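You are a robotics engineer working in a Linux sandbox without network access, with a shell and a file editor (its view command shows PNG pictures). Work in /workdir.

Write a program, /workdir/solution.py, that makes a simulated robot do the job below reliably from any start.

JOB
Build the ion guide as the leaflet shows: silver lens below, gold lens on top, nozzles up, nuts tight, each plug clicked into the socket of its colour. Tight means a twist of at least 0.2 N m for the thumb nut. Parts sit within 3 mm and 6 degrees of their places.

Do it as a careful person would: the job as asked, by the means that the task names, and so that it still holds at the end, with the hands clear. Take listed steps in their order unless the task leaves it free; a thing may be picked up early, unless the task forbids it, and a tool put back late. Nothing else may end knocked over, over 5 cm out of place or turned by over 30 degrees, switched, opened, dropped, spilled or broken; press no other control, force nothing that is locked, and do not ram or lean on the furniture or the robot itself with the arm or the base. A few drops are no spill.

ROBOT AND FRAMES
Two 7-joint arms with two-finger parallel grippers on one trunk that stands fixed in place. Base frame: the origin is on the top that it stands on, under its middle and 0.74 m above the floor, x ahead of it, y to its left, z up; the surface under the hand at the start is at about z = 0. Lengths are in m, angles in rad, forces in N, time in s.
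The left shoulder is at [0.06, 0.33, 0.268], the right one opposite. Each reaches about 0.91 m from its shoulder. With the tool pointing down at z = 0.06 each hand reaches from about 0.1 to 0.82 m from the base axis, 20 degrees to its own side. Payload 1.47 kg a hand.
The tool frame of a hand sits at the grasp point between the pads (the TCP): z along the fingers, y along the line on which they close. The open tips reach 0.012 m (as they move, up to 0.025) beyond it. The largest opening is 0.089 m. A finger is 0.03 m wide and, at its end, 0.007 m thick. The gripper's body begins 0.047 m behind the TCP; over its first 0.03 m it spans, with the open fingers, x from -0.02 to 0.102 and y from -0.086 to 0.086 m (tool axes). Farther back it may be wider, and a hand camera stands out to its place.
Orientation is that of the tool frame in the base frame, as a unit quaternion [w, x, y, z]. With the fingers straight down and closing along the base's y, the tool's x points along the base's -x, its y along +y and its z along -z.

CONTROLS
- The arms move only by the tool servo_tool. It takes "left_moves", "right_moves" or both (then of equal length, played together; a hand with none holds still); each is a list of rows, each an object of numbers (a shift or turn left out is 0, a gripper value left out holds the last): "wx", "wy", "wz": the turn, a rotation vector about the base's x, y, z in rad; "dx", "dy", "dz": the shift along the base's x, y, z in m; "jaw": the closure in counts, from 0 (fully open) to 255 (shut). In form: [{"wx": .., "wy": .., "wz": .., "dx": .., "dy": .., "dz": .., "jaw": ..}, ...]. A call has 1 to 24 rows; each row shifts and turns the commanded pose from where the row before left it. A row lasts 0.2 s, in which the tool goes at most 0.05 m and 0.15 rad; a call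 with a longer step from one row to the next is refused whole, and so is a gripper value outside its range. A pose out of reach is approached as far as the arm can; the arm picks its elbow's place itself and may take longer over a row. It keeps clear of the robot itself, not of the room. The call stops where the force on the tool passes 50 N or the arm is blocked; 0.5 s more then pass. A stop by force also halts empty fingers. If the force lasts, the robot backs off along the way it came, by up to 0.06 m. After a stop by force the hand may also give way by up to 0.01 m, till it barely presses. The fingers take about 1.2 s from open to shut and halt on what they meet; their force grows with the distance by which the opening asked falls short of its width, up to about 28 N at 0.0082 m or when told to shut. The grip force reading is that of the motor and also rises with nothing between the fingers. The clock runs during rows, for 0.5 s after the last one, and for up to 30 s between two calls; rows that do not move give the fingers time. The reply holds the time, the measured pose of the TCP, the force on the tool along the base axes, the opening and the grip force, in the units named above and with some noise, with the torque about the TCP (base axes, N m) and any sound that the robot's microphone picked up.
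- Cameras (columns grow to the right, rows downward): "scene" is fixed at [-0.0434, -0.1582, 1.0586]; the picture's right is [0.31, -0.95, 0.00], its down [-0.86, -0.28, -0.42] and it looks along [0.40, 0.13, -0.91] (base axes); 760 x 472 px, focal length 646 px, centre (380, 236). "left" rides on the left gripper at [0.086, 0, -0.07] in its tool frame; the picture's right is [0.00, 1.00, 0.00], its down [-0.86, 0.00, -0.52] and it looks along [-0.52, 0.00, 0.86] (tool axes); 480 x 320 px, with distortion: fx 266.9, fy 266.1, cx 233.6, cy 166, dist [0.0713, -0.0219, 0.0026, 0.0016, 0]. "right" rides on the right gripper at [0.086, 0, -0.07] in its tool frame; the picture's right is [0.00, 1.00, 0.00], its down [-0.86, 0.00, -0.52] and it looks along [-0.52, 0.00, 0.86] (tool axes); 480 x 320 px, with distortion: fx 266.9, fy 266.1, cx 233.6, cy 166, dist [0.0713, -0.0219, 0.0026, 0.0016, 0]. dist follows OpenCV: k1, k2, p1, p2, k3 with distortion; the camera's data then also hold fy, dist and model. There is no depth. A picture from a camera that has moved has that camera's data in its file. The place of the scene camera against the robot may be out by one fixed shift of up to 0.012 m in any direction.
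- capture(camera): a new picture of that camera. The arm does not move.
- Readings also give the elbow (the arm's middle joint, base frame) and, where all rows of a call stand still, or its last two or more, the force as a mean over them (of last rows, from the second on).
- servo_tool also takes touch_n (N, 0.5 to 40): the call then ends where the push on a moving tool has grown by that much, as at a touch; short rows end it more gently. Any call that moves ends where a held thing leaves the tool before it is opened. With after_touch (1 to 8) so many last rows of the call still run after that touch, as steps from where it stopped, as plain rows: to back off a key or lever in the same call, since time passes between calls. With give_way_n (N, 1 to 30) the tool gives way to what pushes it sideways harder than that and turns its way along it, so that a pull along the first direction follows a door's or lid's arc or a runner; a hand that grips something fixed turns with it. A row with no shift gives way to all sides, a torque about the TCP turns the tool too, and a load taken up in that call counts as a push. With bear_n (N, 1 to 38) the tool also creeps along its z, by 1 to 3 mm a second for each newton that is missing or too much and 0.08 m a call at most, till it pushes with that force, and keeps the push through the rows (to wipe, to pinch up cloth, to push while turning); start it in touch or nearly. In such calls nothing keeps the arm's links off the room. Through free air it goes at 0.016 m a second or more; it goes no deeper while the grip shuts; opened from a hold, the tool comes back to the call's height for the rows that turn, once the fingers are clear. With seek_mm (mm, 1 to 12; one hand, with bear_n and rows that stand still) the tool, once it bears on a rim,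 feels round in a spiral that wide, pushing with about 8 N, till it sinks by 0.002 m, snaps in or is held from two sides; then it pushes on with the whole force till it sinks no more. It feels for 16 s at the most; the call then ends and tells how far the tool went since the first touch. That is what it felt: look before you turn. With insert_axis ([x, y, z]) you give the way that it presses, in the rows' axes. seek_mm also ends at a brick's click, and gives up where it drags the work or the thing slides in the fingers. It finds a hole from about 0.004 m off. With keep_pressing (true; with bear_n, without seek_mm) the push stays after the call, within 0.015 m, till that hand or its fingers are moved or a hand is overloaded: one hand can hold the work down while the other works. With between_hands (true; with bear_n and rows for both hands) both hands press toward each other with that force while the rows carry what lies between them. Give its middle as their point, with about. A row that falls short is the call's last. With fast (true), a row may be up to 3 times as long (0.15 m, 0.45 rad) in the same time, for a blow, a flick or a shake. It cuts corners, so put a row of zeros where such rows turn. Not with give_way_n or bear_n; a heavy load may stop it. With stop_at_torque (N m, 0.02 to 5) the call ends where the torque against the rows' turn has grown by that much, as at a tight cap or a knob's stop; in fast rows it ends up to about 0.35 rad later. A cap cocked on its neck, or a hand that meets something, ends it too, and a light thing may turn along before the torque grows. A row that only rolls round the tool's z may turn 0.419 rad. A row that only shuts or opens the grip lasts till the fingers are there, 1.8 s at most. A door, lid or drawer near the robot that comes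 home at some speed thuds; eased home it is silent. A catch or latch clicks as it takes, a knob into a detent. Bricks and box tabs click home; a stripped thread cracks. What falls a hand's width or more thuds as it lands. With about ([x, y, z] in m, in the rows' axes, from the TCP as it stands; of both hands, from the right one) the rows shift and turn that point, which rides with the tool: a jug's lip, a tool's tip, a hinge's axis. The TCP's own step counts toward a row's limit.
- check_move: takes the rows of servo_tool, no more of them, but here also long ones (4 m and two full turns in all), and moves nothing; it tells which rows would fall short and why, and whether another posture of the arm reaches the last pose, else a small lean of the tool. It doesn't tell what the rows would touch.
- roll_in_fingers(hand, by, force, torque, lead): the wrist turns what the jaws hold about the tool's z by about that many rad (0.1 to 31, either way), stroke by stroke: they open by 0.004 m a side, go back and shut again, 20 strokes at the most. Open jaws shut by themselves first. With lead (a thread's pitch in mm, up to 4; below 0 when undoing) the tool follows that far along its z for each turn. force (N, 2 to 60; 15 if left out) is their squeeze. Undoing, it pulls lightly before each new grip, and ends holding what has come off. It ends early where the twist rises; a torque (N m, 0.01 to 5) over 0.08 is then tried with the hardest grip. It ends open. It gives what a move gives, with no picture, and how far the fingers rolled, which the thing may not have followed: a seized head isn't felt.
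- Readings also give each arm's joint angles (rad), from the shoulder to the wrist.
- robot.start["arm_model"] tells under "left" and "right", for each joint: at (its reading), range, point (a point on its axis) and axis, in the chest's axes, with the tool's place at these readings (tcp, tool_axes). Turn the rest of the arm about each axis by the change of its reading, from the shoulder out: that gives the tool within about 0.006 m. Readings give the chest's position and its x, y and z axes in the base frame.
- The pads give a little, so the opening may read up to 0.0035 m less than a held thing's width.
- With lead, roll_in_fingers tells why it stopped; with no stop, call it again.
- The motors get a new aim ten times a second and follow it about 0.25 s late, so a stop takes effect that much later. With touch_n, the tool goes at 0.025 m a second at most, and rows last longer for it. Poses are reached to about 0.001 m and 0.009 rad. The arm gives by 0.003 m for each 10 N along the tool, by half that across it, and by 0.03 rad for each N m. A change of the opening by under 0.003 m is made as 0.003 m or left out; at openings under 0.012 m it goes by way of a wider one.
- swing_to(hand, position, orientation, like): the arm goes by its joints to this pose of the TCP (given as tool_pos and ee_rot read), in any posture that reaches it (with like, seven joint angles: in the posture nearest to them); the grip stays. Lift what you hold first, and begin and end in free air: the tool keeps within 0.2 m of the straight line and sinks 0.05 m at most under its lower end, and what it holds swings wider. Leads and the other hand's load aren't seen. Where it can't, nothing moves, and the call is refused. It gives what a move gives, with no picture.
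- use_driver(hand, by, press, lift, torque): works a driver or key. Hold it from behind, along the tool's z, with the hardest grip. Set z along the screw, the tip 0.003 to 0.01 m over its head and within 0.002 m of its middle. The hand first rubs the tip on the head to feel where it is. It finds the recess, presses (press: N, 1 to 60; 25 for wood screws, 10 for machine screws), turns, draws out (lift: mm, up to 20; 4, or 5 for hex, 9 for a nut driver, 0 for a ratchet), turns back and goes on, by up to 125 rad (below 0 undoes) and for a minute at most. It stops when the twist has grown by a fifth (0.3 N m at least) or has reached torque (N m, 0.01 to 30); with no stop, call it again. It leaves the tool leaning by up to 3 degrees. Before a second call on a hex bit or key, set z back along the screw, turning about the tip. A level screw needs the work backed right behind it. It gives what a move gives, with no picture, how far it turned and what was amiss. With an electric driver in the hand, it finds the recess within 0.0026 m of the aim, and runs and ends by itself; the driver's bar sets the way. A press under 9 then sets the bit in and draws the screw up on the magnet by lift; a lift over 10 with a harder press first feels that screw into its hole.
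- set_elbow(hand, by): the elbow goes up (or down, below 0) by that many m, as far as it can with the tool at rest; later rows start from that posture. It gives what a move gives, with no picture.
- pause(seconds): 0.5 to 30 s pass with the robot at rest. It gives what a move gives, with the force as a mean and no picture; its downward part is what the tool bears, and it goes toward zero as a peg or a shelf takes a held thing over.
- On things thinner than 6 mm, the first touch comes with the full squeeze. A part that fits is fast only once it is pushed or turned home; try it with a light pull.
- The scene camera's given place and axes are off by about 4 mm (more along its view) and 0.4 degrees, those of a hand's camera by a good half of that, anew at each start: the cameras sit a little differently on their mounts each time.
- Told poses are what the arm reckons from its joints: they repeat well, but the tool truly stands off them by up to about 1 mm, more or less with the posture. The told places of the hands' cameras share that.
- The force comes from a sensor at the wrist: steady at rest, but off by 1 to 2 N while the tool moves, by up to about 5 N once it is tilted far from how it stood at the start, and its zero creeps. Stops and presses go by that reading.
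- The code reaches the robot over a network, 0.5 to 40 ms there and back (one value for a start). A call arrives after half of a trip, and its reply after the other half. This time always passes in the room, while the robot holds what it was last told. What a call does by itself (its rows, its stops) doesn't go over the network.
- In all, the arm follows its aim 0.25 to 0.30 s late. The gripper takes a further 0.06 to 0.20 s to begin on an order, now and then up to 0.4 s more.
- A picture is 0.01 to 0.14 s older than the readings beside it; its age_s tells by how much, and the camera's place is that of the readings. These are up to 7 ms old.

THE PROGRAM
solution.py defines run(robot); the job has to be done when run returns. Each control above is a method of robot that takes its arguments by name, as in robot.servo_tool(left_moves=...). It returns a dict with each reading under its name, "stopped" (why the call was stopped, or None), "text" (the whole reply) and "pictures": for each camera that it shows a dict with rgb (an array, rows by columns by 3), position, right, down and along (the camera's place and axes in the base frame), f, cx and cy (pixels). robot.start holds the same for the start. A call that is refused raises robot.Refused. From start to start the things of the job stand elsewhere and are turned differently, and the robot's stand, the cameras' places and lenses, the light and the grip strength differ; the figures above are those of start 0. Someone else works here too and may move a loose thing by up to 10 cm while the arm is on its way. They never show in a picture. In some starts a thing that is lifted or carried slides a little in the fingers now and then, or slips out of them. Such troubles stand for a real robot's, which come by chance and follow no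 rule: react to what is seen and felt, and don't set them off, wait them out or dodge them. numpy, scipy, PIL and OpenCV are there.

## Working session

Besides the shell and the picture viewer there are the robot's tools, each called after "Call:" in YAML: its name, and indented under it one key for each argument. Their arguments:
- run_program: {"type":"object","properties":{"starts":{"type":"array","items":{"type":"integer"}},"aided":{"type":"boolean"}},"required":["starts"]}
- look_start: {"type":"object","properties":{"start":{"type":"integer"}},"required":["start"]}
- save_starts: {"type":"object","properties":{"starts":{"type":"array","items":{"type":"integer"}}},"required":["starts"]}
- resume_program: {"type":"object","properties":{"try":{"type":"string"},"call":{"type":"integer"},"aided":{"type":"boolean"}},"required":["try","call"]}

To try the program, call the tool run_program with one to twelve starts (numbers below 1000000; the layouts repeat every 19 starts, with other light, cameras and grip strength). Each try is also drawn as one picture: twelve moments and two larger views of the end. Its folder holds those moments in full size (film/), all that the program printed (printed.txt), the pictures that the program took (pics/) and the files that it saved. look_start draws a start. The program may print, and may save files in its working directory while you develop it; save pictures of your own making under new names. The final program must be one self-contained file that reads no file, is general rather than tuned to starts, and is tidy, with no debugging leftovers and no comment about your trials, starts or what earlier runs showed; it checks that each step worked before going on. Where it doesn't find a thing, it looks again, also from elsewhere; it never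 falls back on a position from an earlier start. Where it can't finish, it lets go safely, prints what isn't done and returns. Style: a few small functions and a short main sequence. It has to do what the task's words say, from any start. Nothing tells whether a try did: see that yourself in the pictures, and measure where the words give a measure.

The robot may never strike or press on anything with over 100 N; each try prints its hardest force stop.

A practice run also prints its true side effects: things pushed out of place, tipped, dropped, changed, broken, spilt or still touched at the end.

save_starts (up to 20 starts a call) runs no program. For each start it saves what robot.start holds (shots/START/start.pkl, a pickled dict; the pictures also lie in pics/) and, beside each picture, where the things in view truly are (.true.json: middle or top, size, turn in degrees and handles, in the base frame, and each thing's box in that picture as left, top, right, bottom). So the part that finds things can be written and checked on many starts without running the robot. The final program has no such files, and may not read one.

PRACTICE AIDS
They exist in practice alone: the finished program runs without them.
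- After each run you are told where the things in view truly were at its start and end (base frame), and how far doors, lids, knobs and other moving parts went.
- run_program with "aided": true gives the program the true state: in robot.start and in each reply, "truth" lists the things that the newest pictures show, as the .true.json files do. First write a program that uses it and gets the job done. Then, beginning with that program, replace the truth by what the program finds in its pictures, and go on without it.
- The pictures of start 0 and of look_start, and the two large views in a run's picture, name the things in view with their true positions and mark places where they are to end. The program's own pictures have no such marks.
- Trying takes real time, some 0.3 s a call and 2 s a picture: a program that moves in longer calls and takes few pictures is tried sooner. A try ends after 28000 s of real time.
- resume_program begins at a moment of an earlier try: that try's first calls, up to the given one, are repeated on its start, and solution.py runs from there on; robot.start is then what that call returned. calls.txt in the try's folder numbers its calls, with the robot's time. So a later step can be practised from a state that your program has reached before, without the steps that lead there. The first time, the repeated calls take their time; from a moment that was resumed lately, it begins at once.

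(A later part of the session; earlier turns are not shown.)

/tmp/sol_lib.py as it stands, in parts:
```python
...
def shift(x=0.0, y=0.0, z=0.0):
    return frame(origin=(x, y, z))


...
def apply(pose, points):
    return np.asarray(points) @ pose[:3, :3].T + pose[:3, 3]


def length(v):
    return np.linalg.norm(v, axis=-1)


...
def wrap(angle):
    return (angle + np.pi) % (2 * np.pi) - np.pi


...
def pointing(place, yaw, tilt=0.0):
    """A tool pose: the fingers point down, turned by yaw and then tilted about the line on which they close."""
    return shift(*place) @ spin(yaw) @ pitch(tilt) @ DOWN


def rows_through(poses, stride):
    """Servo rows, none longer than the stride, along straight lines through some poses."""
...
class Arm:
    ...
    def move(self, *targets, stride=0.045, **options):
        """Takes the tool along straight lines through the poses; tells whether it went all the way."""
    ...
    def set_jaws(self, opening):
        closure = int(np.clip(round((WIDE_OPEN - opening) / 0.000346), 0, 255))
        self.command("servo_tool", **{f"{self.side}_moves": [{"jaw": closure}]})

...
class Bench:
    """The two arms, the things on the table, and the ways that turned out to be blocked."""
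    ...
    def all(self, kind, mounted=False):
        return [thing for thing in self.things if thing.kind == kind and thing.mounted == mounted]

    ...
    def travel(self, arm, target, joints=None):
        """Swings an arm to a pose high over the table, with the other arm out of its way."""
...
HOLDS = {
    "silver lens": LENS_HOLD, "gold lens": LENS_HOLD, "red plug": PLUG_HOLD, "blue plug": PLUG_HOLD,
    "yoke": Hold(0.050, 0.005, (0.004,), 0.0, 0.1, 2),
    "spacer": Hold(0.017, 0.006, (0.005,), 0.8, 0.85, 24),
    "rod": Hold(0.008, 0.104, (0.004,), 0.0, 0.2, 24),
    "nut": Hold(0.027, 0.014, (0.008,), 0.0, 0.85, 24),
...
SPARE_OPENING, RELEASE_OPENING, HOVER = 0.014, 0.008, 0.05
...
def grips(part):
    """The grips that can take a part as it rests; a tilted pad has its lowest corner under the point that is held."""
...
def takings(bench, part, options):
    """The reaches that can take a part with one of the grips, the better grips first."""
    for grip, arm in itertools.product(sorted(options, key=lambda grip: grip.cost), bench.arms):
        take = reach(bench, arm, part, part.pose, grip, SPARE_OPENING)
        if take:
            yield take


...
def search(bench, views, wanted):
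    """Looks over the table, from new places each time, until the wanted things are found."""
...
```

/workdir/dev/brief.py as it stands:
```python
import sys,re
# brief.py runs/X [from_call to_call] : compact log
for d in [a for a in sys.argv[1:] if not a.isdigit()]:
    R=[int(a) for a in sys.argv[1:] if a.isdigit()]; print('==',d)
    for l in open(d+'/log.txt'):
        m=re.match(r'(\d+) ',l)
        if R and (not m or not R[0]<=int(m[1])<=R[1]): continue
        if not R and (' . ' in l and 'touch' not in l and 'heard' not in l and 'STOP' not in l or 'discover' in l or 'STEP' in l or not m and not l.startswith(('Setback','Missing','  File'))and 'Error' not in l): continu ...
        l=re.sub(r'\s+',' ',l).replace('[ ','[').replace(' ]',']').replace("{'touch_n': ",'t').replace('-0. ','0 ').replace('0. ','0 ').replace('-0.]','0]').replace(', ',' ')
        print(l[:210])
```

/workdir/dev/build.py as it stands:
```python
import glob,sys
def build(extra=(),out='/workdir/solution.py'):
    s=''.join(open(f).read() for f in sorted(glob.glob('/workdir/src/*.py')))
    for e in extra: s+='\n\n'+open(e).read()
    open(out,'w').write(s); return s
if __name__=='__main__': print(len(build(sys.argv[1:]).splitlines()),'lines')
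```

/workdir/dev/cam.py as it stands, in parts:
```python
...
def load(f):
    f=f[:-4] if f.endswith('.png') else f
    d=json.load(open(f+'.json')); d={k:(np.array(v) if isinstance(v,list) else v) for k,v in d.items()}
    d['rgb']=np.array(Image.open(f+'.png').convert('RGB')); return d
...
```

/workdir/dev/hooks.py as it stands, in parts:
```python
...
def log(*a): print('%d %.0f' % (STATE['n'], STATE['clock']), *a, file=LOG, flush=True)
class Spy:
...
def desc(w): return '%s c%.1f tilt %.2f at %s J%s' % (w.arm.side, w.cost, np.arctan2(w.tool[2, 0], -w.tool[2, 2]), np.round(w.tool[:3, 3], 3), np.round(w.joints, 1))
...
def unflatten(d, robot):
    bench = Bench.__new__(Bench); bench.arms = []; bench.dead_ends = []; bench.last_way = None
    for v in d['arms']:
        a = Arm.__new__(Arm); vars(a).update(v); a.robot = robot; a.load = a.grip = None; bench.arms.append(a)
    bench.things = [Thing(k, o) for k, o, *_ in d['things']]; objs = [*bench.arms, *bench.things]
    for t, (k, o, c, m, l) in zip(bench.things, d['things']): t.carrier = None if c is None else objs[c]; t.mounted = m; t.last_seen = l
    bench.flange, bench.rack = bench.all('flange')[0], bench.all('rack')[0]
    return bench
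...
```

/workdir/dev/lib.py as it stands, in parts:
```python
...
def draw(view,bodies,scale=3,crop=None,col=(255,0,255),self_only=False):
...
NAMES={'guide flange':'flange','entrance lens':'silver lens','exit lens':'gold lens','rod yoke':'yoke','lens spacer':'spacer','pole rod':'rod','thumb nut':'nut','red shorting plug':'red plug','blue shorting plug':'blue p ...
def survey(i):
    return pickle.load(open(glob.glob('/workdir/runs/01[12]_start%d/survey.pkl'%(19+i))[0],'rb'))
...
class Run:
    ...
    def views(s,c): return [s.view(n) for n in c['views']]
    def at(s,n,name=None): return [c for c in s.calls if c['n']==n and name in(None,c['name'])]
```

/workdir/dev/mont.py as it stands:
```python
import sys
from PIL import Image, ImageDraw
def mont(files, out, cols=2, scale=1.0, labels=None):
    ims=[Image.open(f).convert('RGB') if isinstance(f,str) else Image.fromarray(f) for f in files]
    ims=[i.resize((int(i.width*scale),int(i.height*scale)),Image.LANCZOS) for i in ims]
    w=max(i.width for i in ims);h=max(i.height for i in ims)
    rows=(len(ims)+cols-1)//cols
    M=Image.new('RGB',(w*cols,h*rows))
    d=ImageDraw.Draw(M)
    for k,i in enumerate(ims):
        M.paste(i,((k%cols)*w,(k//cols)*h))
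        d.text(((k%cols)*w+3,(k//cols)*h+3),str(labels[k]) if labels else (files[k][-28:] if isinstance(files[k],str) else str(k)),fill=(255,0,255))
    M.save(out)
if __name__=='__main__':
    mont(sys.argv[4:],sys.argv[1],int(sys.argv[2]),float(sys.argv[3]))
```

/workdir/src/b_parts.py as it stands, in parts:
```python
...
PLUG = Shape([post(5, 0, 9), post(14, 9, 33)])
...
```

```bash
cd /workdir && cat > dev/x_check.py <<'E'
import glob
def run(robot):
    robot=Spy(robot); out=[]
    b0=Bench(robot)
    for arm in b0.arms: arm.move(shift(z=0.34 - arm.aim[2, 3]) @ arm.aim)
    for d in ('018_start0','018_start5'):
        b=unflatten(pickle.load(open(glob.glob('/workdir/runs/%s/state_12_*'%d)[0],'rb')),robot); b.arms=b0.arms
        part=b.all('spacer')[0]
        for way in itertools.islice(takings(b,part,grips(part)),10):
            arm=way.arm; hover=shift(z=HOVER)@way.tool
            try: b.travel(arm,way.top,way.joints)
            except Setback: log('noway',desc(way)); continue
            res=[]
            for stride in (1.0,0.045,0.02):
                r=robot.check_move(**{arm.side+'_moves':rows_through([arm.aim,hover,way.tool],stride)[:24]}); res.append(re.sub(r'.*fall short: |the arm would meet the| and .*','',r['text']))
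            r=robot.check_move(**{arm.side+'_moves':rows_through([arm.aim,shift(z=-.25)@way.top,way.tool],0.02)[:24]}); res.append(re.sub(r'.*fall short: |the arm would meet the| and .*','',r['text']))
            log('RES',desc(way),'yaw %.1f'%wrap(np.arctan2(-way.tool[0,1],way.tool[1,1])),res); out.append((arm.side,way.top,way.tool,arm.joints,res))
    pickle.dump(out,open('out.pkl','wb'))
E
python dev/build.py dev/hooks.py dev/x_check.py; python dev/brief.py runs/018_start0 205 275 | grep -E "MOUNT|held|measure|t6|RECOVER|t28" | cut -c1-150 | head -30
```

```text
1481 lines
207 293 held blue plug q 0.55 moved [-1.1 0 0.8] [0 -0.003 0] 
207 293 measure flange q 0.80 moved [0 0.1 -0.3] [0.003 -0.001 -0.007] err [-0.4 -0.1 -0.2] tilt 0 yaw 99.0 
211 297 held blue plug q 0.54 moved [-0.4 0 0.4] [0 -0.002 0.] 
211 297 measure flange q 0.60 moved [0 -0.3 1.1] [-0.001 0 -0.001] err [-0.5 -0.3 0.9] tilt 0 yaw 99.0 
213 299 . servo r [0 0 -10.] t6} -> [382.3 27.9 56.] F [0.1 0.4 0.9] Tz 0.02 w 0.0136 STOP touch {'stopped in row 6 (right hand)': "the force on the t
217 302 held blue plug q 0.59 moved [-0.2 0 0.2] [0 -0.002 0.] 
219 305 . servo r [0 0 -10.] t6} -> [382.3 28.3 56.] F [0.0 0.3 0.4] Tz 0.0 w 0.0136 STOP touch {'stopped in row 6 (right hand)': "the force on the to
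223 307 held blue plug q 0.59 moved [-0.2 0 0.1] [0 -0.001 0.] 
225 310 . servo r [0 0 -10.] t6} -> [384.2 26.4 57.8] F [0.3 -0.4 0.3] Tz -0.02 w 0.0136 STOP touch {'stopped in row 6 (right hand)': "the force on th
229 312 held blue plug q 0.59 moved [-0.1 0 0.1] [0 -0.001 0] 
231 315 . servo r [0 0 -10.] t6} -> [383.2 26.2 57.8] F [0.3 -0.4 0.3] Tz -0.02 w 0.0136 STOP touch {'stopped in row 6 (right hand)': "the force on th
235 317 held blue plug q 0.59 moved [-0.1 0 0.1] [0 -0.002 0.] 
237 320 . servo r [0 0 -10.] t6} -> [384.3 27.4 58.] F [0.1 -0.2 0.3] Tz 0.01 w 0.0136 STOP touch {'stopped in row 5 (right hand)': "the force on the 
241 322 held blue plug q 0.60 moved [0 0 0] [0 -0.002 0.] 
243 325 . servo r [0 0 -10.] t6} -> [381.6 28.5 55.3] F [-0.1 -0.2 -0.6] Tz 0.01 w 0.0136 STOP touch {'stopped in row 6 (right hand)': "the force on t
247 327 held blue plug q 0.58 moved [0 0 0.] [0 -0.002 0.] 
249 330 . servo r [0 0 -10.] t6} -> [385.4 25.5 58.2] F [0.7 -0.2 0.3] Tz 0.03 w 0.0136 STOP touch {'stopped in row 6 (right hand)': "the force on the
253 332 held blue plug q 0.68 moved [0 -0.1 0] [0 0 0.] 
255 335 . servo r [0 0 -10.] t6} -> [381.6 27.4 56.4] F [-0.3 2.0 1.1] Tz -0.02 w 0.0136 STOP touch {'stopped in row 6 (right hand)': "the force on th
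259 338 held blue plug q 0.59 moved [0 0 0] [0 -0.002 0.] 
261 340 . servo r [0 0 -10.] t6} -> [385.3 26.5 58.2] F [0.6 -0.5 0.3] Tz 0.0 w 0.0136 STOP touch {'stopped in row 5 (right hand)': "the force on the 
265 342 held blue plug q 0.58 moved [0 0 0.] [0 -0.002 0.] 
267 345 . servo r [0 0 -10.] t6} -> [383. 28.5 57.] F [-0.2 0.0 0.1] Tz 0.01 w 0.0136 STOP touch {'stopped in row 6 (right hand)': "the force on the t
271 348 held blue plug q 0.56 moved [0 0 0] [0 -0.001 0.] 
273 350 . servo r [0 0 -10.] t6} -> [384.3 24.6 58.2] F [0.3 -0.5 0.4] Tz -0.02 w 0.0136 STOP touch {'stopped in row 5 (right hand)': "the force on th
274 351 RECOVER Setback('the blue plug does not go in') 
```

Call:
run_program:
  starts: [0]

```text
start 0: the program ran to its end; ended at 49 s after 46 calls; force stops 0; side effects: none; picture: runs/019_start0/film.png
truly, at the start (base frame, m): guide flange middle [0.32, 0.009, 0.089], turned 99.0 degrees; entrance lens middle [0.345, 0.221, 0.021], turned -97.0 degrees; exit lens middle [0.424, 0.211, 0.021], turned -97.0 degrees; rod yoke middle [0.178, 0.043, 0.005], turned -91.0 degrees; rod yoke middle [0.182, -0.19, 0.005], turned -122.0 degrees; lens spacer middle [0.242, 0.39, 0.006], turned 128.0 degrees; lens spacer middle [0.042, 0.202, 0.006], turned -164.0 degrees; lens spacer middle [0.135, 0.21, 0.006], turned 52.0 degrees; pole rod middle [0.38, -0.113, 0.057], turned -84.0 degrees; pole rod middle [0.385, -0.159, 0.057], turned -84.0 degrees; pole rod middle [0.39, -0.204, 0.057], turned -84.0 degrees; pole rod middle [0.395, -0.25, 0.057], turned -84.0 degrees; thumb nut middle [0.375, -0.337, 0.01], turned -83.0 degrees; thumb nut middle [0.334, -0.458, 0.01], turned -26.0 degrees; red shorting plug middle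 [0.316, -0.391, 0.007], turned 26.0 degrees; blue shorting plug middle [0.292, -0.155, 0.007], turned 144.0 degrees
truly, at the end (base frame, m): guide flange middle [0.32, 0.009, 0.089], turned 99.0 degrees; entrance lens middle [0.345, 0.221, 0.021], turned -97.0 degrees; exit lens middle [0.424, 0.211, 0.021], turned -97.0 degrees; rod yoke middle [0.178, 0.043, 0.005], turned -91.0 degrees; rod yoke middle [0.182, -0.19, 0.005], turned -122.0 degrees; lens spacer middle [0.14, 0.394, 0.006], turned 72.0 degrees; lens spacer middle [0.242, 0.39, 0.006], turned 128.0 degrees; lens spacer middle [0.042, 0.202, 0.006], turned -164.0 degrees; lens spacer middle [0.135, 0.21, 0.006], turned 52.0 degrees; red shorting plug middle [0.316, -0.391, 0.007], turned 26.0 degrees; lens rest middle [0.385, 0.216, 0.008], turned -97.0 degrees
```

```bash
cd /workdir && grep -E "RES|noway|Error" runs/019_start0/log.txt | sed -E 's/row ([0-9]+)(, [0-9]+)* \(/\1(/g; s/ +/ /g' | cut -c1-260; cat > /tmp/a.py <<'E'
exec(open('/workdir/dev/lib.py').read())
r=Run('018_start0'); ims=[]
for n in (211,217):
    c=r.at(n,'held')[0]; v=r.views(c)[0]; F=[t[1] for t in r.at(211,'measure')[0]['things'] if t[0]=='flange'][0]
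    print([ (t['name'],t['centre'],t['tilt']) for t in v.truth if 'plug' in t['name']], apply(c['pose'],PLUG.middle))
    ims.append(draw(v,[(PLUG,v.tool@c['offset'])],3)[200:760,370:1070])
cv2.imwrite('/tmp/v.png',np.hstack(ims)[...,::-1])
E
python /tmp/a.py
```

```text
8 8 RES left c3.9 tilt 0.80 at [0.138 0.4 0.029] J[-0.7 -0.6 -0.5 2.4 0.3 1.8 -2.3] yaw 1.9 ["1(row 1: robot's body; short by 0.053 m", "5(row 5: robot's body; short by 0.015 m", "10(row 10: robot's body; short by 0.015 m", "17(row 17: robot's body; short by 0
13 14 RES left c4.1 tilt 0.60 at [0.143 0.392 0.03 ] J[-1.3 -1. 0.8 2.5 0.1 1.7 1.8] yaw -0.5 ["1(row 1: robot's body; short by 0.057 m", "5(row 5: robot's body; short by 0.02 m", "10(row 10: robot's body; short by 0.018 m", "17(row 17: robot's body; short by 
18 20 RES left c3.9 tilt 0.97 at [0.139 0.405 0.028] J[ 0. -0.6 -1.1 2.3 0.2 1.9 -2.3] yaw 1.6 ["1(row 1: robot's body; short by 0.024 m", "6(row 6: robot's body; short by 0.024 m", "11(row 11: robot's body; short by 0.005 m", "18(row 18: robot's body; short b
23 24 RES left c2.0 tilt -0.60 at [0.142 0.395 0.03 ] J[-0.6 -0.4 -0. 2.3 -0. 1.9 -0. ] yaw -2.6 ['every row is in reach', 'every row is in reach', 'every row is in reach', 'every row is in reach']
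28 30 RES left c4.9 tilt 0.97 at [0.115 0.25 0.028] J[ 0.1 -0.5 1.1 2.3 -0.2 1.9 2.4] yaw -1.7 ["1(row 1: robot's body; short by 0.016 m", "6(row 6: robot's body; short by 0.017 m", "12(row 12: robot's body; short by 0.017 m", "19(row 19: robot's body; short b
34 37 RES right c1.9 tilt 0.97 at [0.124 0.253 0.028] J[ 1.5 -0.1 -0.5 2.2 1.1 1. -1.9] yaw -0.9 ['1(row 1: other arm; short by 0.097 m', '4(row 4: other arm; short by 0.019 m', '8(row 8: other arm; short by 0.019 m', 'every row is in reach']
40 43 RES left c2.5 tilt -0.60 at [0.118 0.261 0.03 ] J[ 0.9 -0.4 -0. 2.3 -0. 1.9 -0. ] yaw 2.3 ['every row is in reach', 'every row is in reach', 'every row is in reach', 'every row is in reach']
46 49 RES right c2.9 tilt -0.60 at [0.118 0.261 0.03 ] J[ 1.1 -0. 0.1 2.1 0.7 1. 1.7] yaw 2.3 ['1(row 1: other arm; short by 0.105 m', '4(row 4: other arm; short by 0.027 m', '7(row 7: other arm; short by 0.006 m', 'every row is in reach']
[('red shorting plug', [0.371, -0.009, 0.036], 0)] [0.3632 0.0417 0.0488]
[('red shorting plug', [0.371, -0.009, 0.036], 0)] [0.3621 0.042  0.0496]
```

View /tmp/v.png

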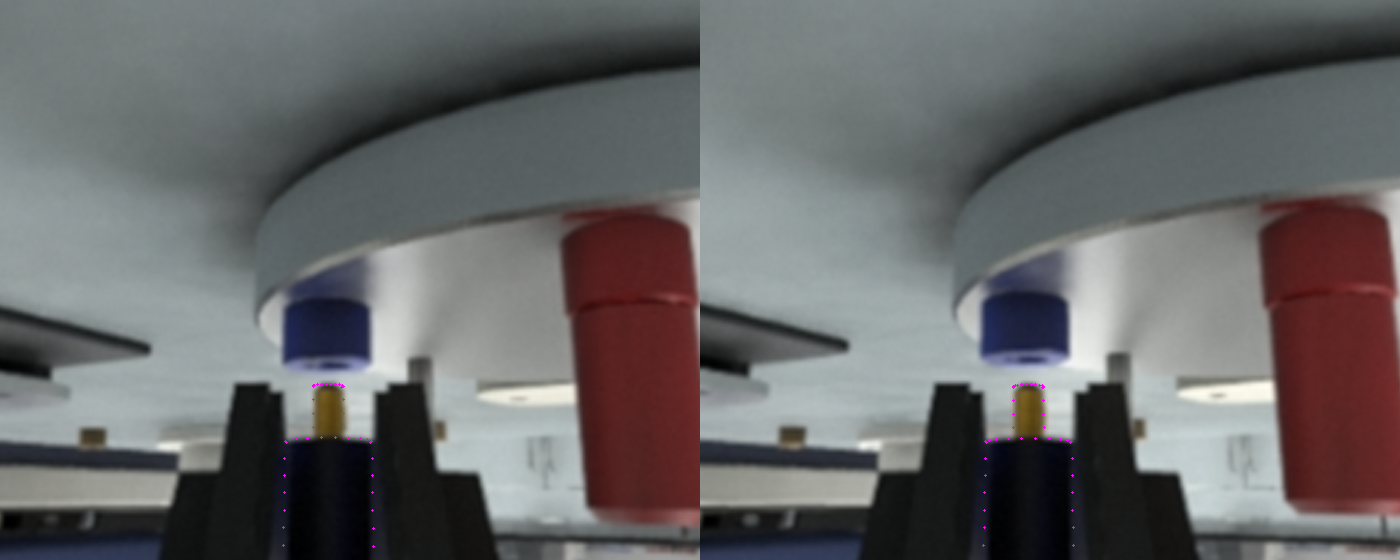

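```bash
cd /workdir && cat > /tmp/a.py <<'E'
exec(open('/workdir/dev/lib.py').read())
out=[]
for i in range(19):
    for t in survey(i)[1]:
        k=NAMES[t['name']]
        if k in HOLDS:
            c=np.array(t['centre'][:2]); d=min(length(c-[.06,y]) for y in(-.33,.33)); m=length(c-[-.02,0])
            if d<.135+.03*(k=='yoke') or m<.12: out.append((round(d*1000) if d<m else 1000+round(m*1000),i,k[:4],*np.round(c*1000).astype(int).tolist()))
print(sorted(set(out)))
E
python /tmp/a.py; cat > dev/x_guard.py <<'E'
import pickle
def run(robot):
    b=Bench(robot); L,R=b.arms; out=[]
    for arm in b.arms: arm.move(shift(z=0.34 - arm.aim[2, 3]) @ arm.aim); arm.set_jaws(0.024)
    for name,arm,pil,bearings in (('own',L,(0.06,0.33),(0.67,-0.87,-1.57,0)),('other',R,(0.06,0.33),(-0.87,))):
        for be in bearings:
            u=np.array([np.cos(be),np.sin(be),0]); p0=np.r_[pil,0.0]+0.22*u
            for yaw,sg in ((0,1),(np.pi,-1)):
                for tilt in (0.15,0.3,0.45,0.6,0.8,0.97,1.15):
                    if sg<0 and tilt>.7: continue
                    a=pointing(p0+[0,0,.001],be+yaw,sg*tilt)@shift(sg*.015,0,-.025)
                    try: b.travel(arm,shift(z=.22)@a)
                    except Setback: continue
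                    rows=rows_through([arm.aim,a],1.0)+[dict(dx=-0.008*u[0],dy=-0.008*u[1])]*23
                    r=robot.check_move(**{arm.side+'_moves':rows})
                    out.append((name,be,sg*tilt,a,u,r['text']))
    pickle.dump(out,open('guard.pkl','wb'))
E
python dev/build.py dev/x_guard.py
```

```text
[(83, 16, 'spac', 32, 252), (89, 5, 'spac', 117, 262), (89, 15, 'spac', 117, 261), (94, 4, 'nut', 3, -255), (94, 5, 'nut', 74, -237), (95, 14, 'spac', -1, 257), (97, 13, 'spac', 109, 246), (101, 14, 'spac', 91, 426), (102, 0, 'spac', 140, 394), (108, 17, 'spac', 73, 223), (111, 3, 'spac', 79, 221), (111, 6, 'spac', 131, 245), (115, 17, 'spac', 172, 356), (117, 7, 'spac', 162, 388), (118, 8, 'spac', 177, 318), (118, 10, 'yoke', 170, 287), (119, 4, 'yoke', 37, -447), (119, 6, 'red ', 173, -293), (120, 16, 'red ', 170, -283), (121, 18, 'nut', 117, -437), (129, 0, 'spac', 42, 202), (129, 16, 'nut', 189, -334), (133, 1, 'yoke', 127, -215), (136, 9, 'yoke', 127, -448), (140, 11, 'yoke', 95, 194), (141, 15, 'yoke', 127, -206), (145, 1, 'yoke', 200, 292), (152, 17, 'yoke', 80, -179), (159, 2, 'yoke', 45, 172), (1115, 11, 'nut', 95, -1)]
1389 lines
```

Call:
run_program:
  starts: [1]
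  aided: true

```text
start 1: the program ran to its end; ended at 129 s after 117 calls; force stops 0; side effects: none; picture: runs/020_start1/film.png
truly, at the start (base frame, m): guide flange middle [0.283, -0.01, 0.089], turned -96.0 degrees; entrance lens middle [0.33, 0.185, 0.021], turned -90.0 degrees; exit lens middle [0.41, 0.185, 0.021], turned -90.0 degrees; rod yoke middle [0.2, 0.292, 0.005], turned 176.0 degrees; rod yoke middle [0.127, -0.215, 0.005], turned -9.0 degrees; lens spacer middle [0.252, 0.213, 0.006], turned 104.0 degrees; lens spacer middle [0.123, -0.027, 0.006], turned -173.0 degrees; lens spacer middle [0.184, 0.447, 0.006], turned 77.0 degrees; lens spacer middle [0.385, 0.006, 0.006], turned 53.0 degrees; pole rod middle [0.433, -0.142, 0.057], turned -102.0 degrees; pole rod middle [0.423, -0.187, 0.057], turned -102.0 degrees; pole rod middle [0.413, -0.232, 0.057], turned -102.0 degrees; pole rod middle [0.403, -0.277, 0.057], turned -102.0 degrees; thumb nut middle [0.445, -0.393, 0.01], turned 66.0 degrees; thumb nut middle [0.25, -0.172, 0.01], turned -115.0 degrees; blue shorting plug middle [0.229, -0.258, 0.007], turned -33.0 degrees
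truly, at the end (base frame, m): guide flange middle [0.283, -0.01, 0.089], turned -96.0 degrees; exit lens middle [0.41, 0.185, 0.021], turned -90.0 degrees; rod yoke middle [0.2, 0.292, 0.005], turned 176.0 degrees; rod yoke middle [0.127, -0.215, 0.005], turned -9.0 degrees; lens spacer middle [0.123, -0.027, 0.006], turned -173.0 degrees; lens spacer middle [0.184, 0.447, 0.006], turned 77.0 degrees; pole rod middle [0.433, -0.142, 0.057], turned -102.0 degrees; pole rod middle [0.423, -0.187, 0.057], turned -102.0 degrees; pole rod middle [0.413, -0.232, 0.057], turned -102.0 degrees; pole rod middle [0.403, -0.277, 0.057], turned -102.0 degrees; thumb nut middle [0.445, -0.393, 0.01], turned 66.0 degrees; red shorting plug middle [0.188, -0.424, 0.007], turned -98.0 degrees; lens rest middle [0.37, 0.185, 0.008], turned -90.0 degrees
```

```bash
cd /workdir && cat > /tmp/b.py <<'E'
exec(open('/workdir/dev/lib.py').read())
import re,itertools
G=pickle.load(open(sorted(glob.glob('runs/*/guard.pkl'))[-1],'rb'))
for key,g in itertools.groupby(G,lambda x:x[:2]):
    o=[]
    for name,be,tilt,a,u,text in g:
        m=re.search(r'\(row (\d+): ([^;]*); short by ([\d.]+) m',text)
        if not m: o.append('%.2f:ok'%tilt); continue
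        n=int(m[1]); r=220-8*(n-1)+1000*float(m[3])
        o.append('%.2f:%d/%d%s'%(tilt,r,r-30*np.cos(tilt),{'y':'','m':'A'}.get(m[2][-1],'?'+m[2][-12:])) if n>1 else '%.2f:x'%tilt)
    print(*key,' '.join(o))
E
python /tmp/b.py
```

```text
own 0.67 0.15:180/150 0.30:159/130 0.45:146/118 0.60:115/90 0.80:92/71 0.97:88/71 1.15:86/73 -0.15:148/118?he shoulder) -0.30:110/81?he shoulder) -0.45:100/72?he shoulder) -0.60:96/71
own -0.87 0.15:173/143 0.30:152/123 0.45:130/102 0.60:108/83 0.80:89/68 0.97:86/69 1.15:83/70 -0.15:148/118?he shoulder) -0.30:108/79 -0.45:96/68?he shoulder) -0.60:93/68
own -1.57 0.15:172/142 0.30:151/122 0.45:129/101 0.60:x 0.80:x 0.97:x 1.15:x -0.15:155/125 -0.30:110/81?he shoulder) -0.45:x -0.60:x
own 0 0.15:180/150 0.30:159/130 0.45:145/117 0.60:116/91 0.80:94/73 0.97:90/73 1.15:87/74 -0.15:148/118?he shoulder) -0.30:110/81?he shoulder) -0.45:101/73?he shoulder) -0.60:98/73
other -0.87 0.30:x 0.45:130/102 0.60:108/83 0.80:91/70 0.97:88/71 1.15:86/73 -0.15:153/123A -0.30:115/86A -0.45:98/70 -0.60:94/69
```

```bash
cd /workdir && wc -l src/* && cat src/a_geometry.py src/b_parts.py
```

```text
  158 src/a_geometry.py
  112 src/b_parts.py
  209 src/c_vision.py
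  188 src/d_arm.py
   77 src/e_bench.py
  186 src/f_plan.py
  145 src/g_look.py
  182 src/h_skills.py
  113 src/i_main.py
 1370 total
"""Builds the ion guide: finds the parts with the hand cameras and stacks them in the leaflet's order."""
import collections
import contextlib
import copy
import functools
import itertools

import cv2
import numpy as np
from scipy import fft
from scipy.spatial.transform import Rotation


# ---------------------------------------------------------------- poses (4 x 4 matrices, metres)

def frame(axes=np.eye(3), origin=(0, 0, 0)):
    pose = np.eye(4)
    pose[:3, :3], pose[:3, 3] = axes, origin
    return pose


def twist(v):
    """The pose of a shift v[:3] and a rotation vector v[3:]."""
    return frame(cv2.Rodrigues(np.array(v[3:6], float))[0], v[:3])


def shift(x=0.0, y=0.0, z=0.0):
    return frame(origin=(x, y, z))


def spin(angle):
    return twist([0, 0, 0, 0, 0, angle])


def pitch(angle):
    return twist([0, 0, 0, 0, angle, 0])


def inverse(pose):
    return np.linalg.inv(pose)


def apply(pose, points):
    return np.asarray(points) @ pose[:3, :3].T + pose[:3, 3]


def length(v):
    return np.linalg.norm(v, axis=-1)


def turn_between(a, b):
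    """The rotation vector, in the base frame, that turns pose a into pose b."""
    return Rotation.from_matrix(b[:3, :3] @ a[:3, :3].T).as_rotvec()


def wrap(angle):
    return (angle + np.pi) % (2 * np.pi) - np.pi


# ---------------------------------------------------------------- shapes

def block(size_x, size_y, corner, z0, z1, x=0, y=0):
    """An upright block with rounded corners, given in mm."""
    return np.array([x, y, (z0 + z1) / 2, size_x / 2, size_y / 2, (z1 - z0) / 2, corner]) / 1000


def post(diameter, z0, z1, x=0, y=0):
    return block(diameter, diameter, diameter / 2, z0, z1, x, y)


def rims(solid, step=0.004):
    """Points on the lower and upper rim of a block, and the rim's direction at each."""
    hx, hy, hz, radius = solid[3:]
    a = np.radians(np.arange(0, 91, 5) + 90 * np.arange(4)[:, None])
    corners = np.array([[1, 1], [-1, 1], [-1, -1], [1, -1]])[:, None] * [hx - radius, hy - radius]
    ring = (corners + radius * np.stack([np.cos(a), np.sin(a)], -1)).reshape(-1, 2)
    ring, a = np.vstack([ring, ring[:1]]), np.append(a, 2 * np.pi)
    run = np.append(0, np.cumsum(length(np.diff(ring, axis=0))))
    count = int(np.clip(run[-1] / step, 20, 120))
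    at = (np.arange(count) + 0.5) * run[-1] / count
    x, y, a = (np.tile(np.interp(at, run, v), 2) for v in (ring[:, 0], ring[:, 1], a))
    return solid[:3] + np.c_[x, y, np.repeat([-hz, hz], count)], np.c_[-np.sin(a), np.cos(a), 0 * a]


def skin(solid):
    """Points on a block's rims and on eight upright lines between them."""
    points = rims(solid)[0]
    feet = np.array_split(points, 2)[0][::len(points) // 16]
    return np.vstack([points, *(feet + [0, 0, z] for z in np.arange(0.008, 2 * solid[5], 0.008))])


def flanks(solid, eye):
    """Points on the two upright lines that bound a block as seen from the eye."""
    hx, hy, hz, radius = solid[3:]
    heights = np.linspace(-hz, hz, int(np.clip(hz / 0.0015, 3, 40)) + 2)[1:-1]
    lines = [np.zeros((0, 3))]
    for sign in np.array([[1, 1], [-1, 1], [-1, -1], [1, -1]]):
        centre = solid[:2] + sign * [hx - radius, hy - radius]
        sight = eye[:2] - centre
        if length(sight) > radius:
            for a in np.arctan2(sight[1], sight[0]) + np.array([1, -1]) * np.arccos(radius / length(sight)):
                normal = np.array([np.cos(a), np.sin(a)])
                if (normal * sign > 0).all():
                    lines.append(np.c_[np.tile(centre + radius * normal, (len(heights), 1)), solid[2] + heights])
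    return np.vstack(lines)


def depth_in(local, size):
    """Signed distance of points, given in a block's own frame, from its surface."""
    q = np.abs(local) - size[..., :3]
    x, y, z = q[..., 0] + size[..., 3], q[..., 1] + size[..., 3], q[..., 2]
    flat = np.hypot(np.maximum(x, 0), np.maximum(y, 0)) + np.minimum(np.maximum(x, y), 0) - size[..., 3]
    return np.hypot(np.maximum(flat, 0), np.maximum(z, 0)) + np.minimum(np.maximum(flat, z), 0)


class Shape:
    """A rigid body made of blocks, with round holes. Dim blocks show no edges that can be trusted."""

    def __init__(self, solids, holes=(), dim=()):
        self.solids, self.clear = np.array([*solids, *dim]), solids
        outlines = [rims(s) for s in [*solids, *holes]]
        self.points, self.tangents = (np.vstack(part) for part in zip(*outlines))
        self.skin = np.vstack([skin(s) for s in self.solids])
        self.middle = (self.skin.min(0) + self.skin.max(0)) / 2
        self.extent = self.skin.max(0) - self.middle
        self.radius = length(self.skin - self.middle).max()

    def edges(self, eye):
        sides = np.vstack([flanks(s, eye) for s in self.clear])
        return np.vstack([self.points, sides]), np.vstack([self.tangents, np.tile([0, 0, 1], (len(sides), 1))])

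    def distance(self, points):
        return depth_in(points - self.solids[:, None, :3], self.solids[:, None, 3:]).min(0)

    def hides(self, eye, points):
        """Which points the body hides from the eye."""
        start, half, sight = eye - self.solids[:, :3], self.solids[:, 3:6], points - eye + 1e-12
        enter, leave = 0.0, 1.0
        for axis in range(3):
            ends = [(side * half[:, axis] - start[:, axis])[:, None] / sight[:, axis] for side in (-1, 1)]
            enter, leave = np.maximum(enter, np.minimum(*ends)), np.minimum(leave, np.maximum(*ends))
        k, n = np.nonzero(enter < leave)
        along = enter[k, n] + np.linspace(0.1, 0.9, 5)[:, None] * (leave - enter)[k, n]
        inside = depth_in(start[k] + along[..., None] * sight[n], self.solids[k, 3:]).min(0) < -0.0002
        return np.bincount(n[inside], minlength=len(points)) > 0


def clearance(shape, pose, bodies, enough=0.03):
    """How far a shape stays from the bodies (shape, pose), up to `enough`."""
    gap = enough
    for other, place in bodies:
        relative = inverse(place) @ pose
        if length(apply(relative, shape.middle) - other.middle) < shape.radius + other.radius + gap:
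            for a, b, a_to_b in ((shape, other, relative), (other, shape, inverse(relative))):
                points = apply(a_to_b, a.skin)
                near = points[(np.abs(points - b.middle) < b.extent + gap).all(1)]
                gap = b.distance(near).min(initial=gap)
    return gap


# ---------------------------------------------------------------- the things on the table (mm)

STUD_X, SOCKET_X, SOCKET_Y = 45, 26, -48
ROD_HOLES, RACK_BORES = list(itertools.product((-10.6, 10.6), repeat=2)), (-69, -23, 23, 69)
LENS = Shape([block(114, 50, 18, 0, 4), post(20, 4, 12)],
             [post(6.8, 0, 4, -STUD_X), post(6.8, 0, 4, STUD_X), post(8, 0, 12)])
PLUG = Shape([post(5, 0, 9), post(14, 9, 33)])
SHAPES = {
    "flange": Shape([post(130.6, 17.2, 18), post(6, 18, 178, -STUD_X), post(6, 18, 178, STUD_X),
                     post(14, 18, 28, -SOCKET_X, SOCKET_Y), post(14, 18, 28, SOCKET_X, SOCKET_Y)],
                    [post(8, 0, 18), post(5.4, 18, 28, -SOCKET_X, SOCKET_Y), post(5.4, 18, 28, SOCKET_X, SOCKET_Y)],
                    [post(130.4, 0, 17.2)]),
    "silver lens": LENS, "gold lens": LENS, "red plug": PLUG, "blue plug": PLUG,
    "yoke": Shape([block(114, 50, 18, 0, 10)], [post(6.8, 0, 10, -STUD_X), post(6.8, 0, 10, STUD_X), post(12, 0, 10),
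                                                *(post(8.7, 0, 10, x, y) for x, y in ROD_HOLES)]),
    "spacer": Shape([post(17, 0, 12)], [post(6.6, 0, 12)]),
    "rod": Shape([post(8, 0, 9), post(16, 9, 99), post(8, 99, 108)]),
    "nut": Shape([post(15, 0, 8), post(27, 8, 20)], [post(6.6, 0, 20)]),
    "rack": Shape([block(186, 50, 8, 0, 24)], [post(17, 3, 24, x) for x in RACK_BORES]),
    "leaflet": Shape([block(324, 420, 1, -4, 0, 162)]),
    "stand": Shape([block(90, 40, 6, 0, 14)], [post(5.8, 0, 14, -25), post(5.8, 0, 14, 25)]),
    "tray": Shape([block(140, 150, 1, 0, 4), block(8, 136, 1, 4, 15, -25), block(8, 136, 1, 4, 15, 25)]),
}
STOCK = ["leaflet", "flange", "gold lens", *["yoke"] * 2, "silver lens", "tray", "rack", "stand",
         *["nut"] * 2, *["spacer"] * 4, "red plug", "blue plug"]
RACK_SLOTS = [shift(x / 1000, 0, 0.003) for x in RACK_BORES]
TRAY_HEIGHT, STUD_TOP, LEAFLET_SLOPE = 0.015, 0.178, 0.955
ON_STUDS = ("silver lens", "gold lens", "yoke", "spacer", "nut")
ROBOT_FEET = Shape([post(90, 0, 45), block(130, 60, 5, 45, 100, -10), post(50, 100, 1000, -20),
                    *(part for y in (-330, 330) for part in (post(126, 0, 10, 60, y), post(92, 10, 200, 60, y),
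                                                             block(60, 60, 5, 0, 70, -10, y)))])

# Lowest and highest brightness, red over green and green over blue (logarithms), against the table's.
PAINTS = {
    "red": [(-1.6, 0.45, -0.3), (0.6, 2.5, 0.3)], "blue": [(-1.6, -0.5, -2.5), (0.6, 0.1, -0.33)],
    "gold": [(-1.4, -0.05, 0.3), (1.0, 0.6, 3.0)], "tan": [(-1.2, 0.09, 0.13), (0.6, 0.35, 0.5)],
    "cream": [(0.1, 0.0, 0.0), (2.0, 0.16, 0.2)], "silver": [(-0.4, -0.02, -0.04), (2.0, 0.14, 0.1)],
    "dark": [(-4.0, -0.1, -0.12), (-0.38, 0.16, 0.14)], "table": [(-0.5, -0.035, -0.035), (0.25, 0.035, 0.035)],
}


def patch(kind, index, *scales):
    """Rings of points inside one of a thing's blocks."""
    solid = SHAPES[kind].solids[index]
    rim = np.array_split(rims(solid)[0], 2)[1]
    return np.vstack([solid[:3] + (rim - solid[:3]) * [s, s, 0.5] for s in scales])


# Where each thing shows which paint, and how much that counts in telling it.
PLUG_BODY, PLUG_PIN = (np.outer(np.linspace(*ends, 7), [0, 0, 0.001]) for ends in ((12, 30), (3, 7)))
COLOURS = {
    "flange": {"red": (patch("flange", 3, 0.6), 0.6), "blue": (patch("flange", 4, 0.6), 0.6)},
    "red plug": {"red": (PLUG_BODY, 1), "gold": (PLUG_PIN, 0.4)},
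    "blue plug": {"blue": (PLUG_BODY, 1), "gold": (PLUG_PIN, 0.4)},
    "silver lens": {"silver": (patch("silver lens", 0, 0.6, 0.85), 1)},
    "gold lens": {"gold": (patch("gold lens", 0, 0.6, 0.85), 1)},
    "yoke": {"cream": (patch("yoke", 0, 0.7, 0.85), 0.8)},
    "spacer": {"tan": (patch("spacer", 0, 0.72), 1)},
    "nut": {"dark": (patch("nut", 1, 0.5, 0.8), 1)},
    "rod": {},
    "rack": {"dark": (patch("rack", 0, 0.85), 1)},
    "stand": {"dark": (patch("stand", 0, 0.8), 1)},
    "tray": {"dark": (patch("tray", 0, 0.95), 1)},
    "leaflet": {"cream": (patch("leaflet", 0, 0.97) * [0.3, 1, 1], 1)},
}


def lying(radius, middle):
    return shift(z=radius) @ pitch(-np.pi / 2) @ shift(z=-middle)


def turns(count, span=2 * np.pi):
    return np.arange(count) * span / count


# How each thing may rest, the usual way first: its pose, the height of the outline that shows best from above,
# and the turns to try.
UPRIGHT, UPSIDE_DOWN = np.eye(4), twist([0, 0, 0, np.pi, 0, 0])
LENS_RESTS = [(shift(z=z), z + 0.004, turns(30, np.pi)) for z in (TRAY_HEIGHT, 0)]
PLUG_RESTS = [(lying(0.007, 0.021), 0.007, turns(18)), (shift(z=0.033) @ UPSIDE_DOWN, 0.024, [0])]
RESTS = {
    "leaflet": [(pitch(-LEAFLET_SLOPE), 0.0, np.radians(np.arange(-24, 25, 2)))],
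    "flange": [(UPRIGHT, 0.018, turns(48))],
    "tray": [(UPRIGHT, 0.004, turns(36, np.pi))],
    "rack": [(UPRIGHT, 0.024, turns(45, np.pi))],
    "stand": [(UPRIGHT, 0.014, turns(24, np.pi))],
    "silver lens": LENS_RESTS, "gold lens": LENS_RESTS, "red plug": PLUG_RESTS, "blue plug": PLUG_RESTS,
    "yoke": [(UPRIGHT, 0.010, turns(30, np.pi))],
    "nut": [(UPRIGHT, 0.020, [0]), (shift(z=0.020) @ UPSIDE_DOWN, 0.012, [0]), (lying(0.0135, 0.014), 0.0135, turns(18))],
    "spacer": [(UPRIGHT, 0.012, [0]), (lying(0.0085, 0.006), 0.0085, turns(12, np.pi))],
    "rod": [(shift(z=z) @ lying(0.008, 0.054), z + 0.008, turns(36, np.pi)) for z in (0, 0.012, 0.024)],
}
LEANING_IN_BORE = shift(0.023, 0, 0.058) @ pitch(0.54) @ shift(z=-0.054)


def fingertip(opening):
    """How far the fingertips reach beyond the TCP at an opening."""
    return np.sqrt(0.055 ** 2 - ((opening - 0.018) / 2) ** 2) - 0.030


@functools.lru_cache(maxsize=None)
def fingers(opening_mm):
    tip, gap = 1000 * fingertip(opening_mm / 1000), opening_mm / 2
    return Shape([block(size_x, outer - inner, 1, tip - top, tip - bottom, 0, side * (gap + (outer + inner) / 2))
                  for side in (-1, 1) for size_x, inner, outer, bottom, top in
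                  ((30, 0, 7, 0, 12), (30, 0, 13, 12, 60), (38, 2, 42, 46, 85))])


HAND = Shape([block(54, 108, 10, -81, -47, 5), block(98, 108, 10, -150, -81, -8), post(96, -215, -150),
              block(52, 14, 1, -126, -82, 58), block(44, 36, 1, -100, -62, 91)])
```

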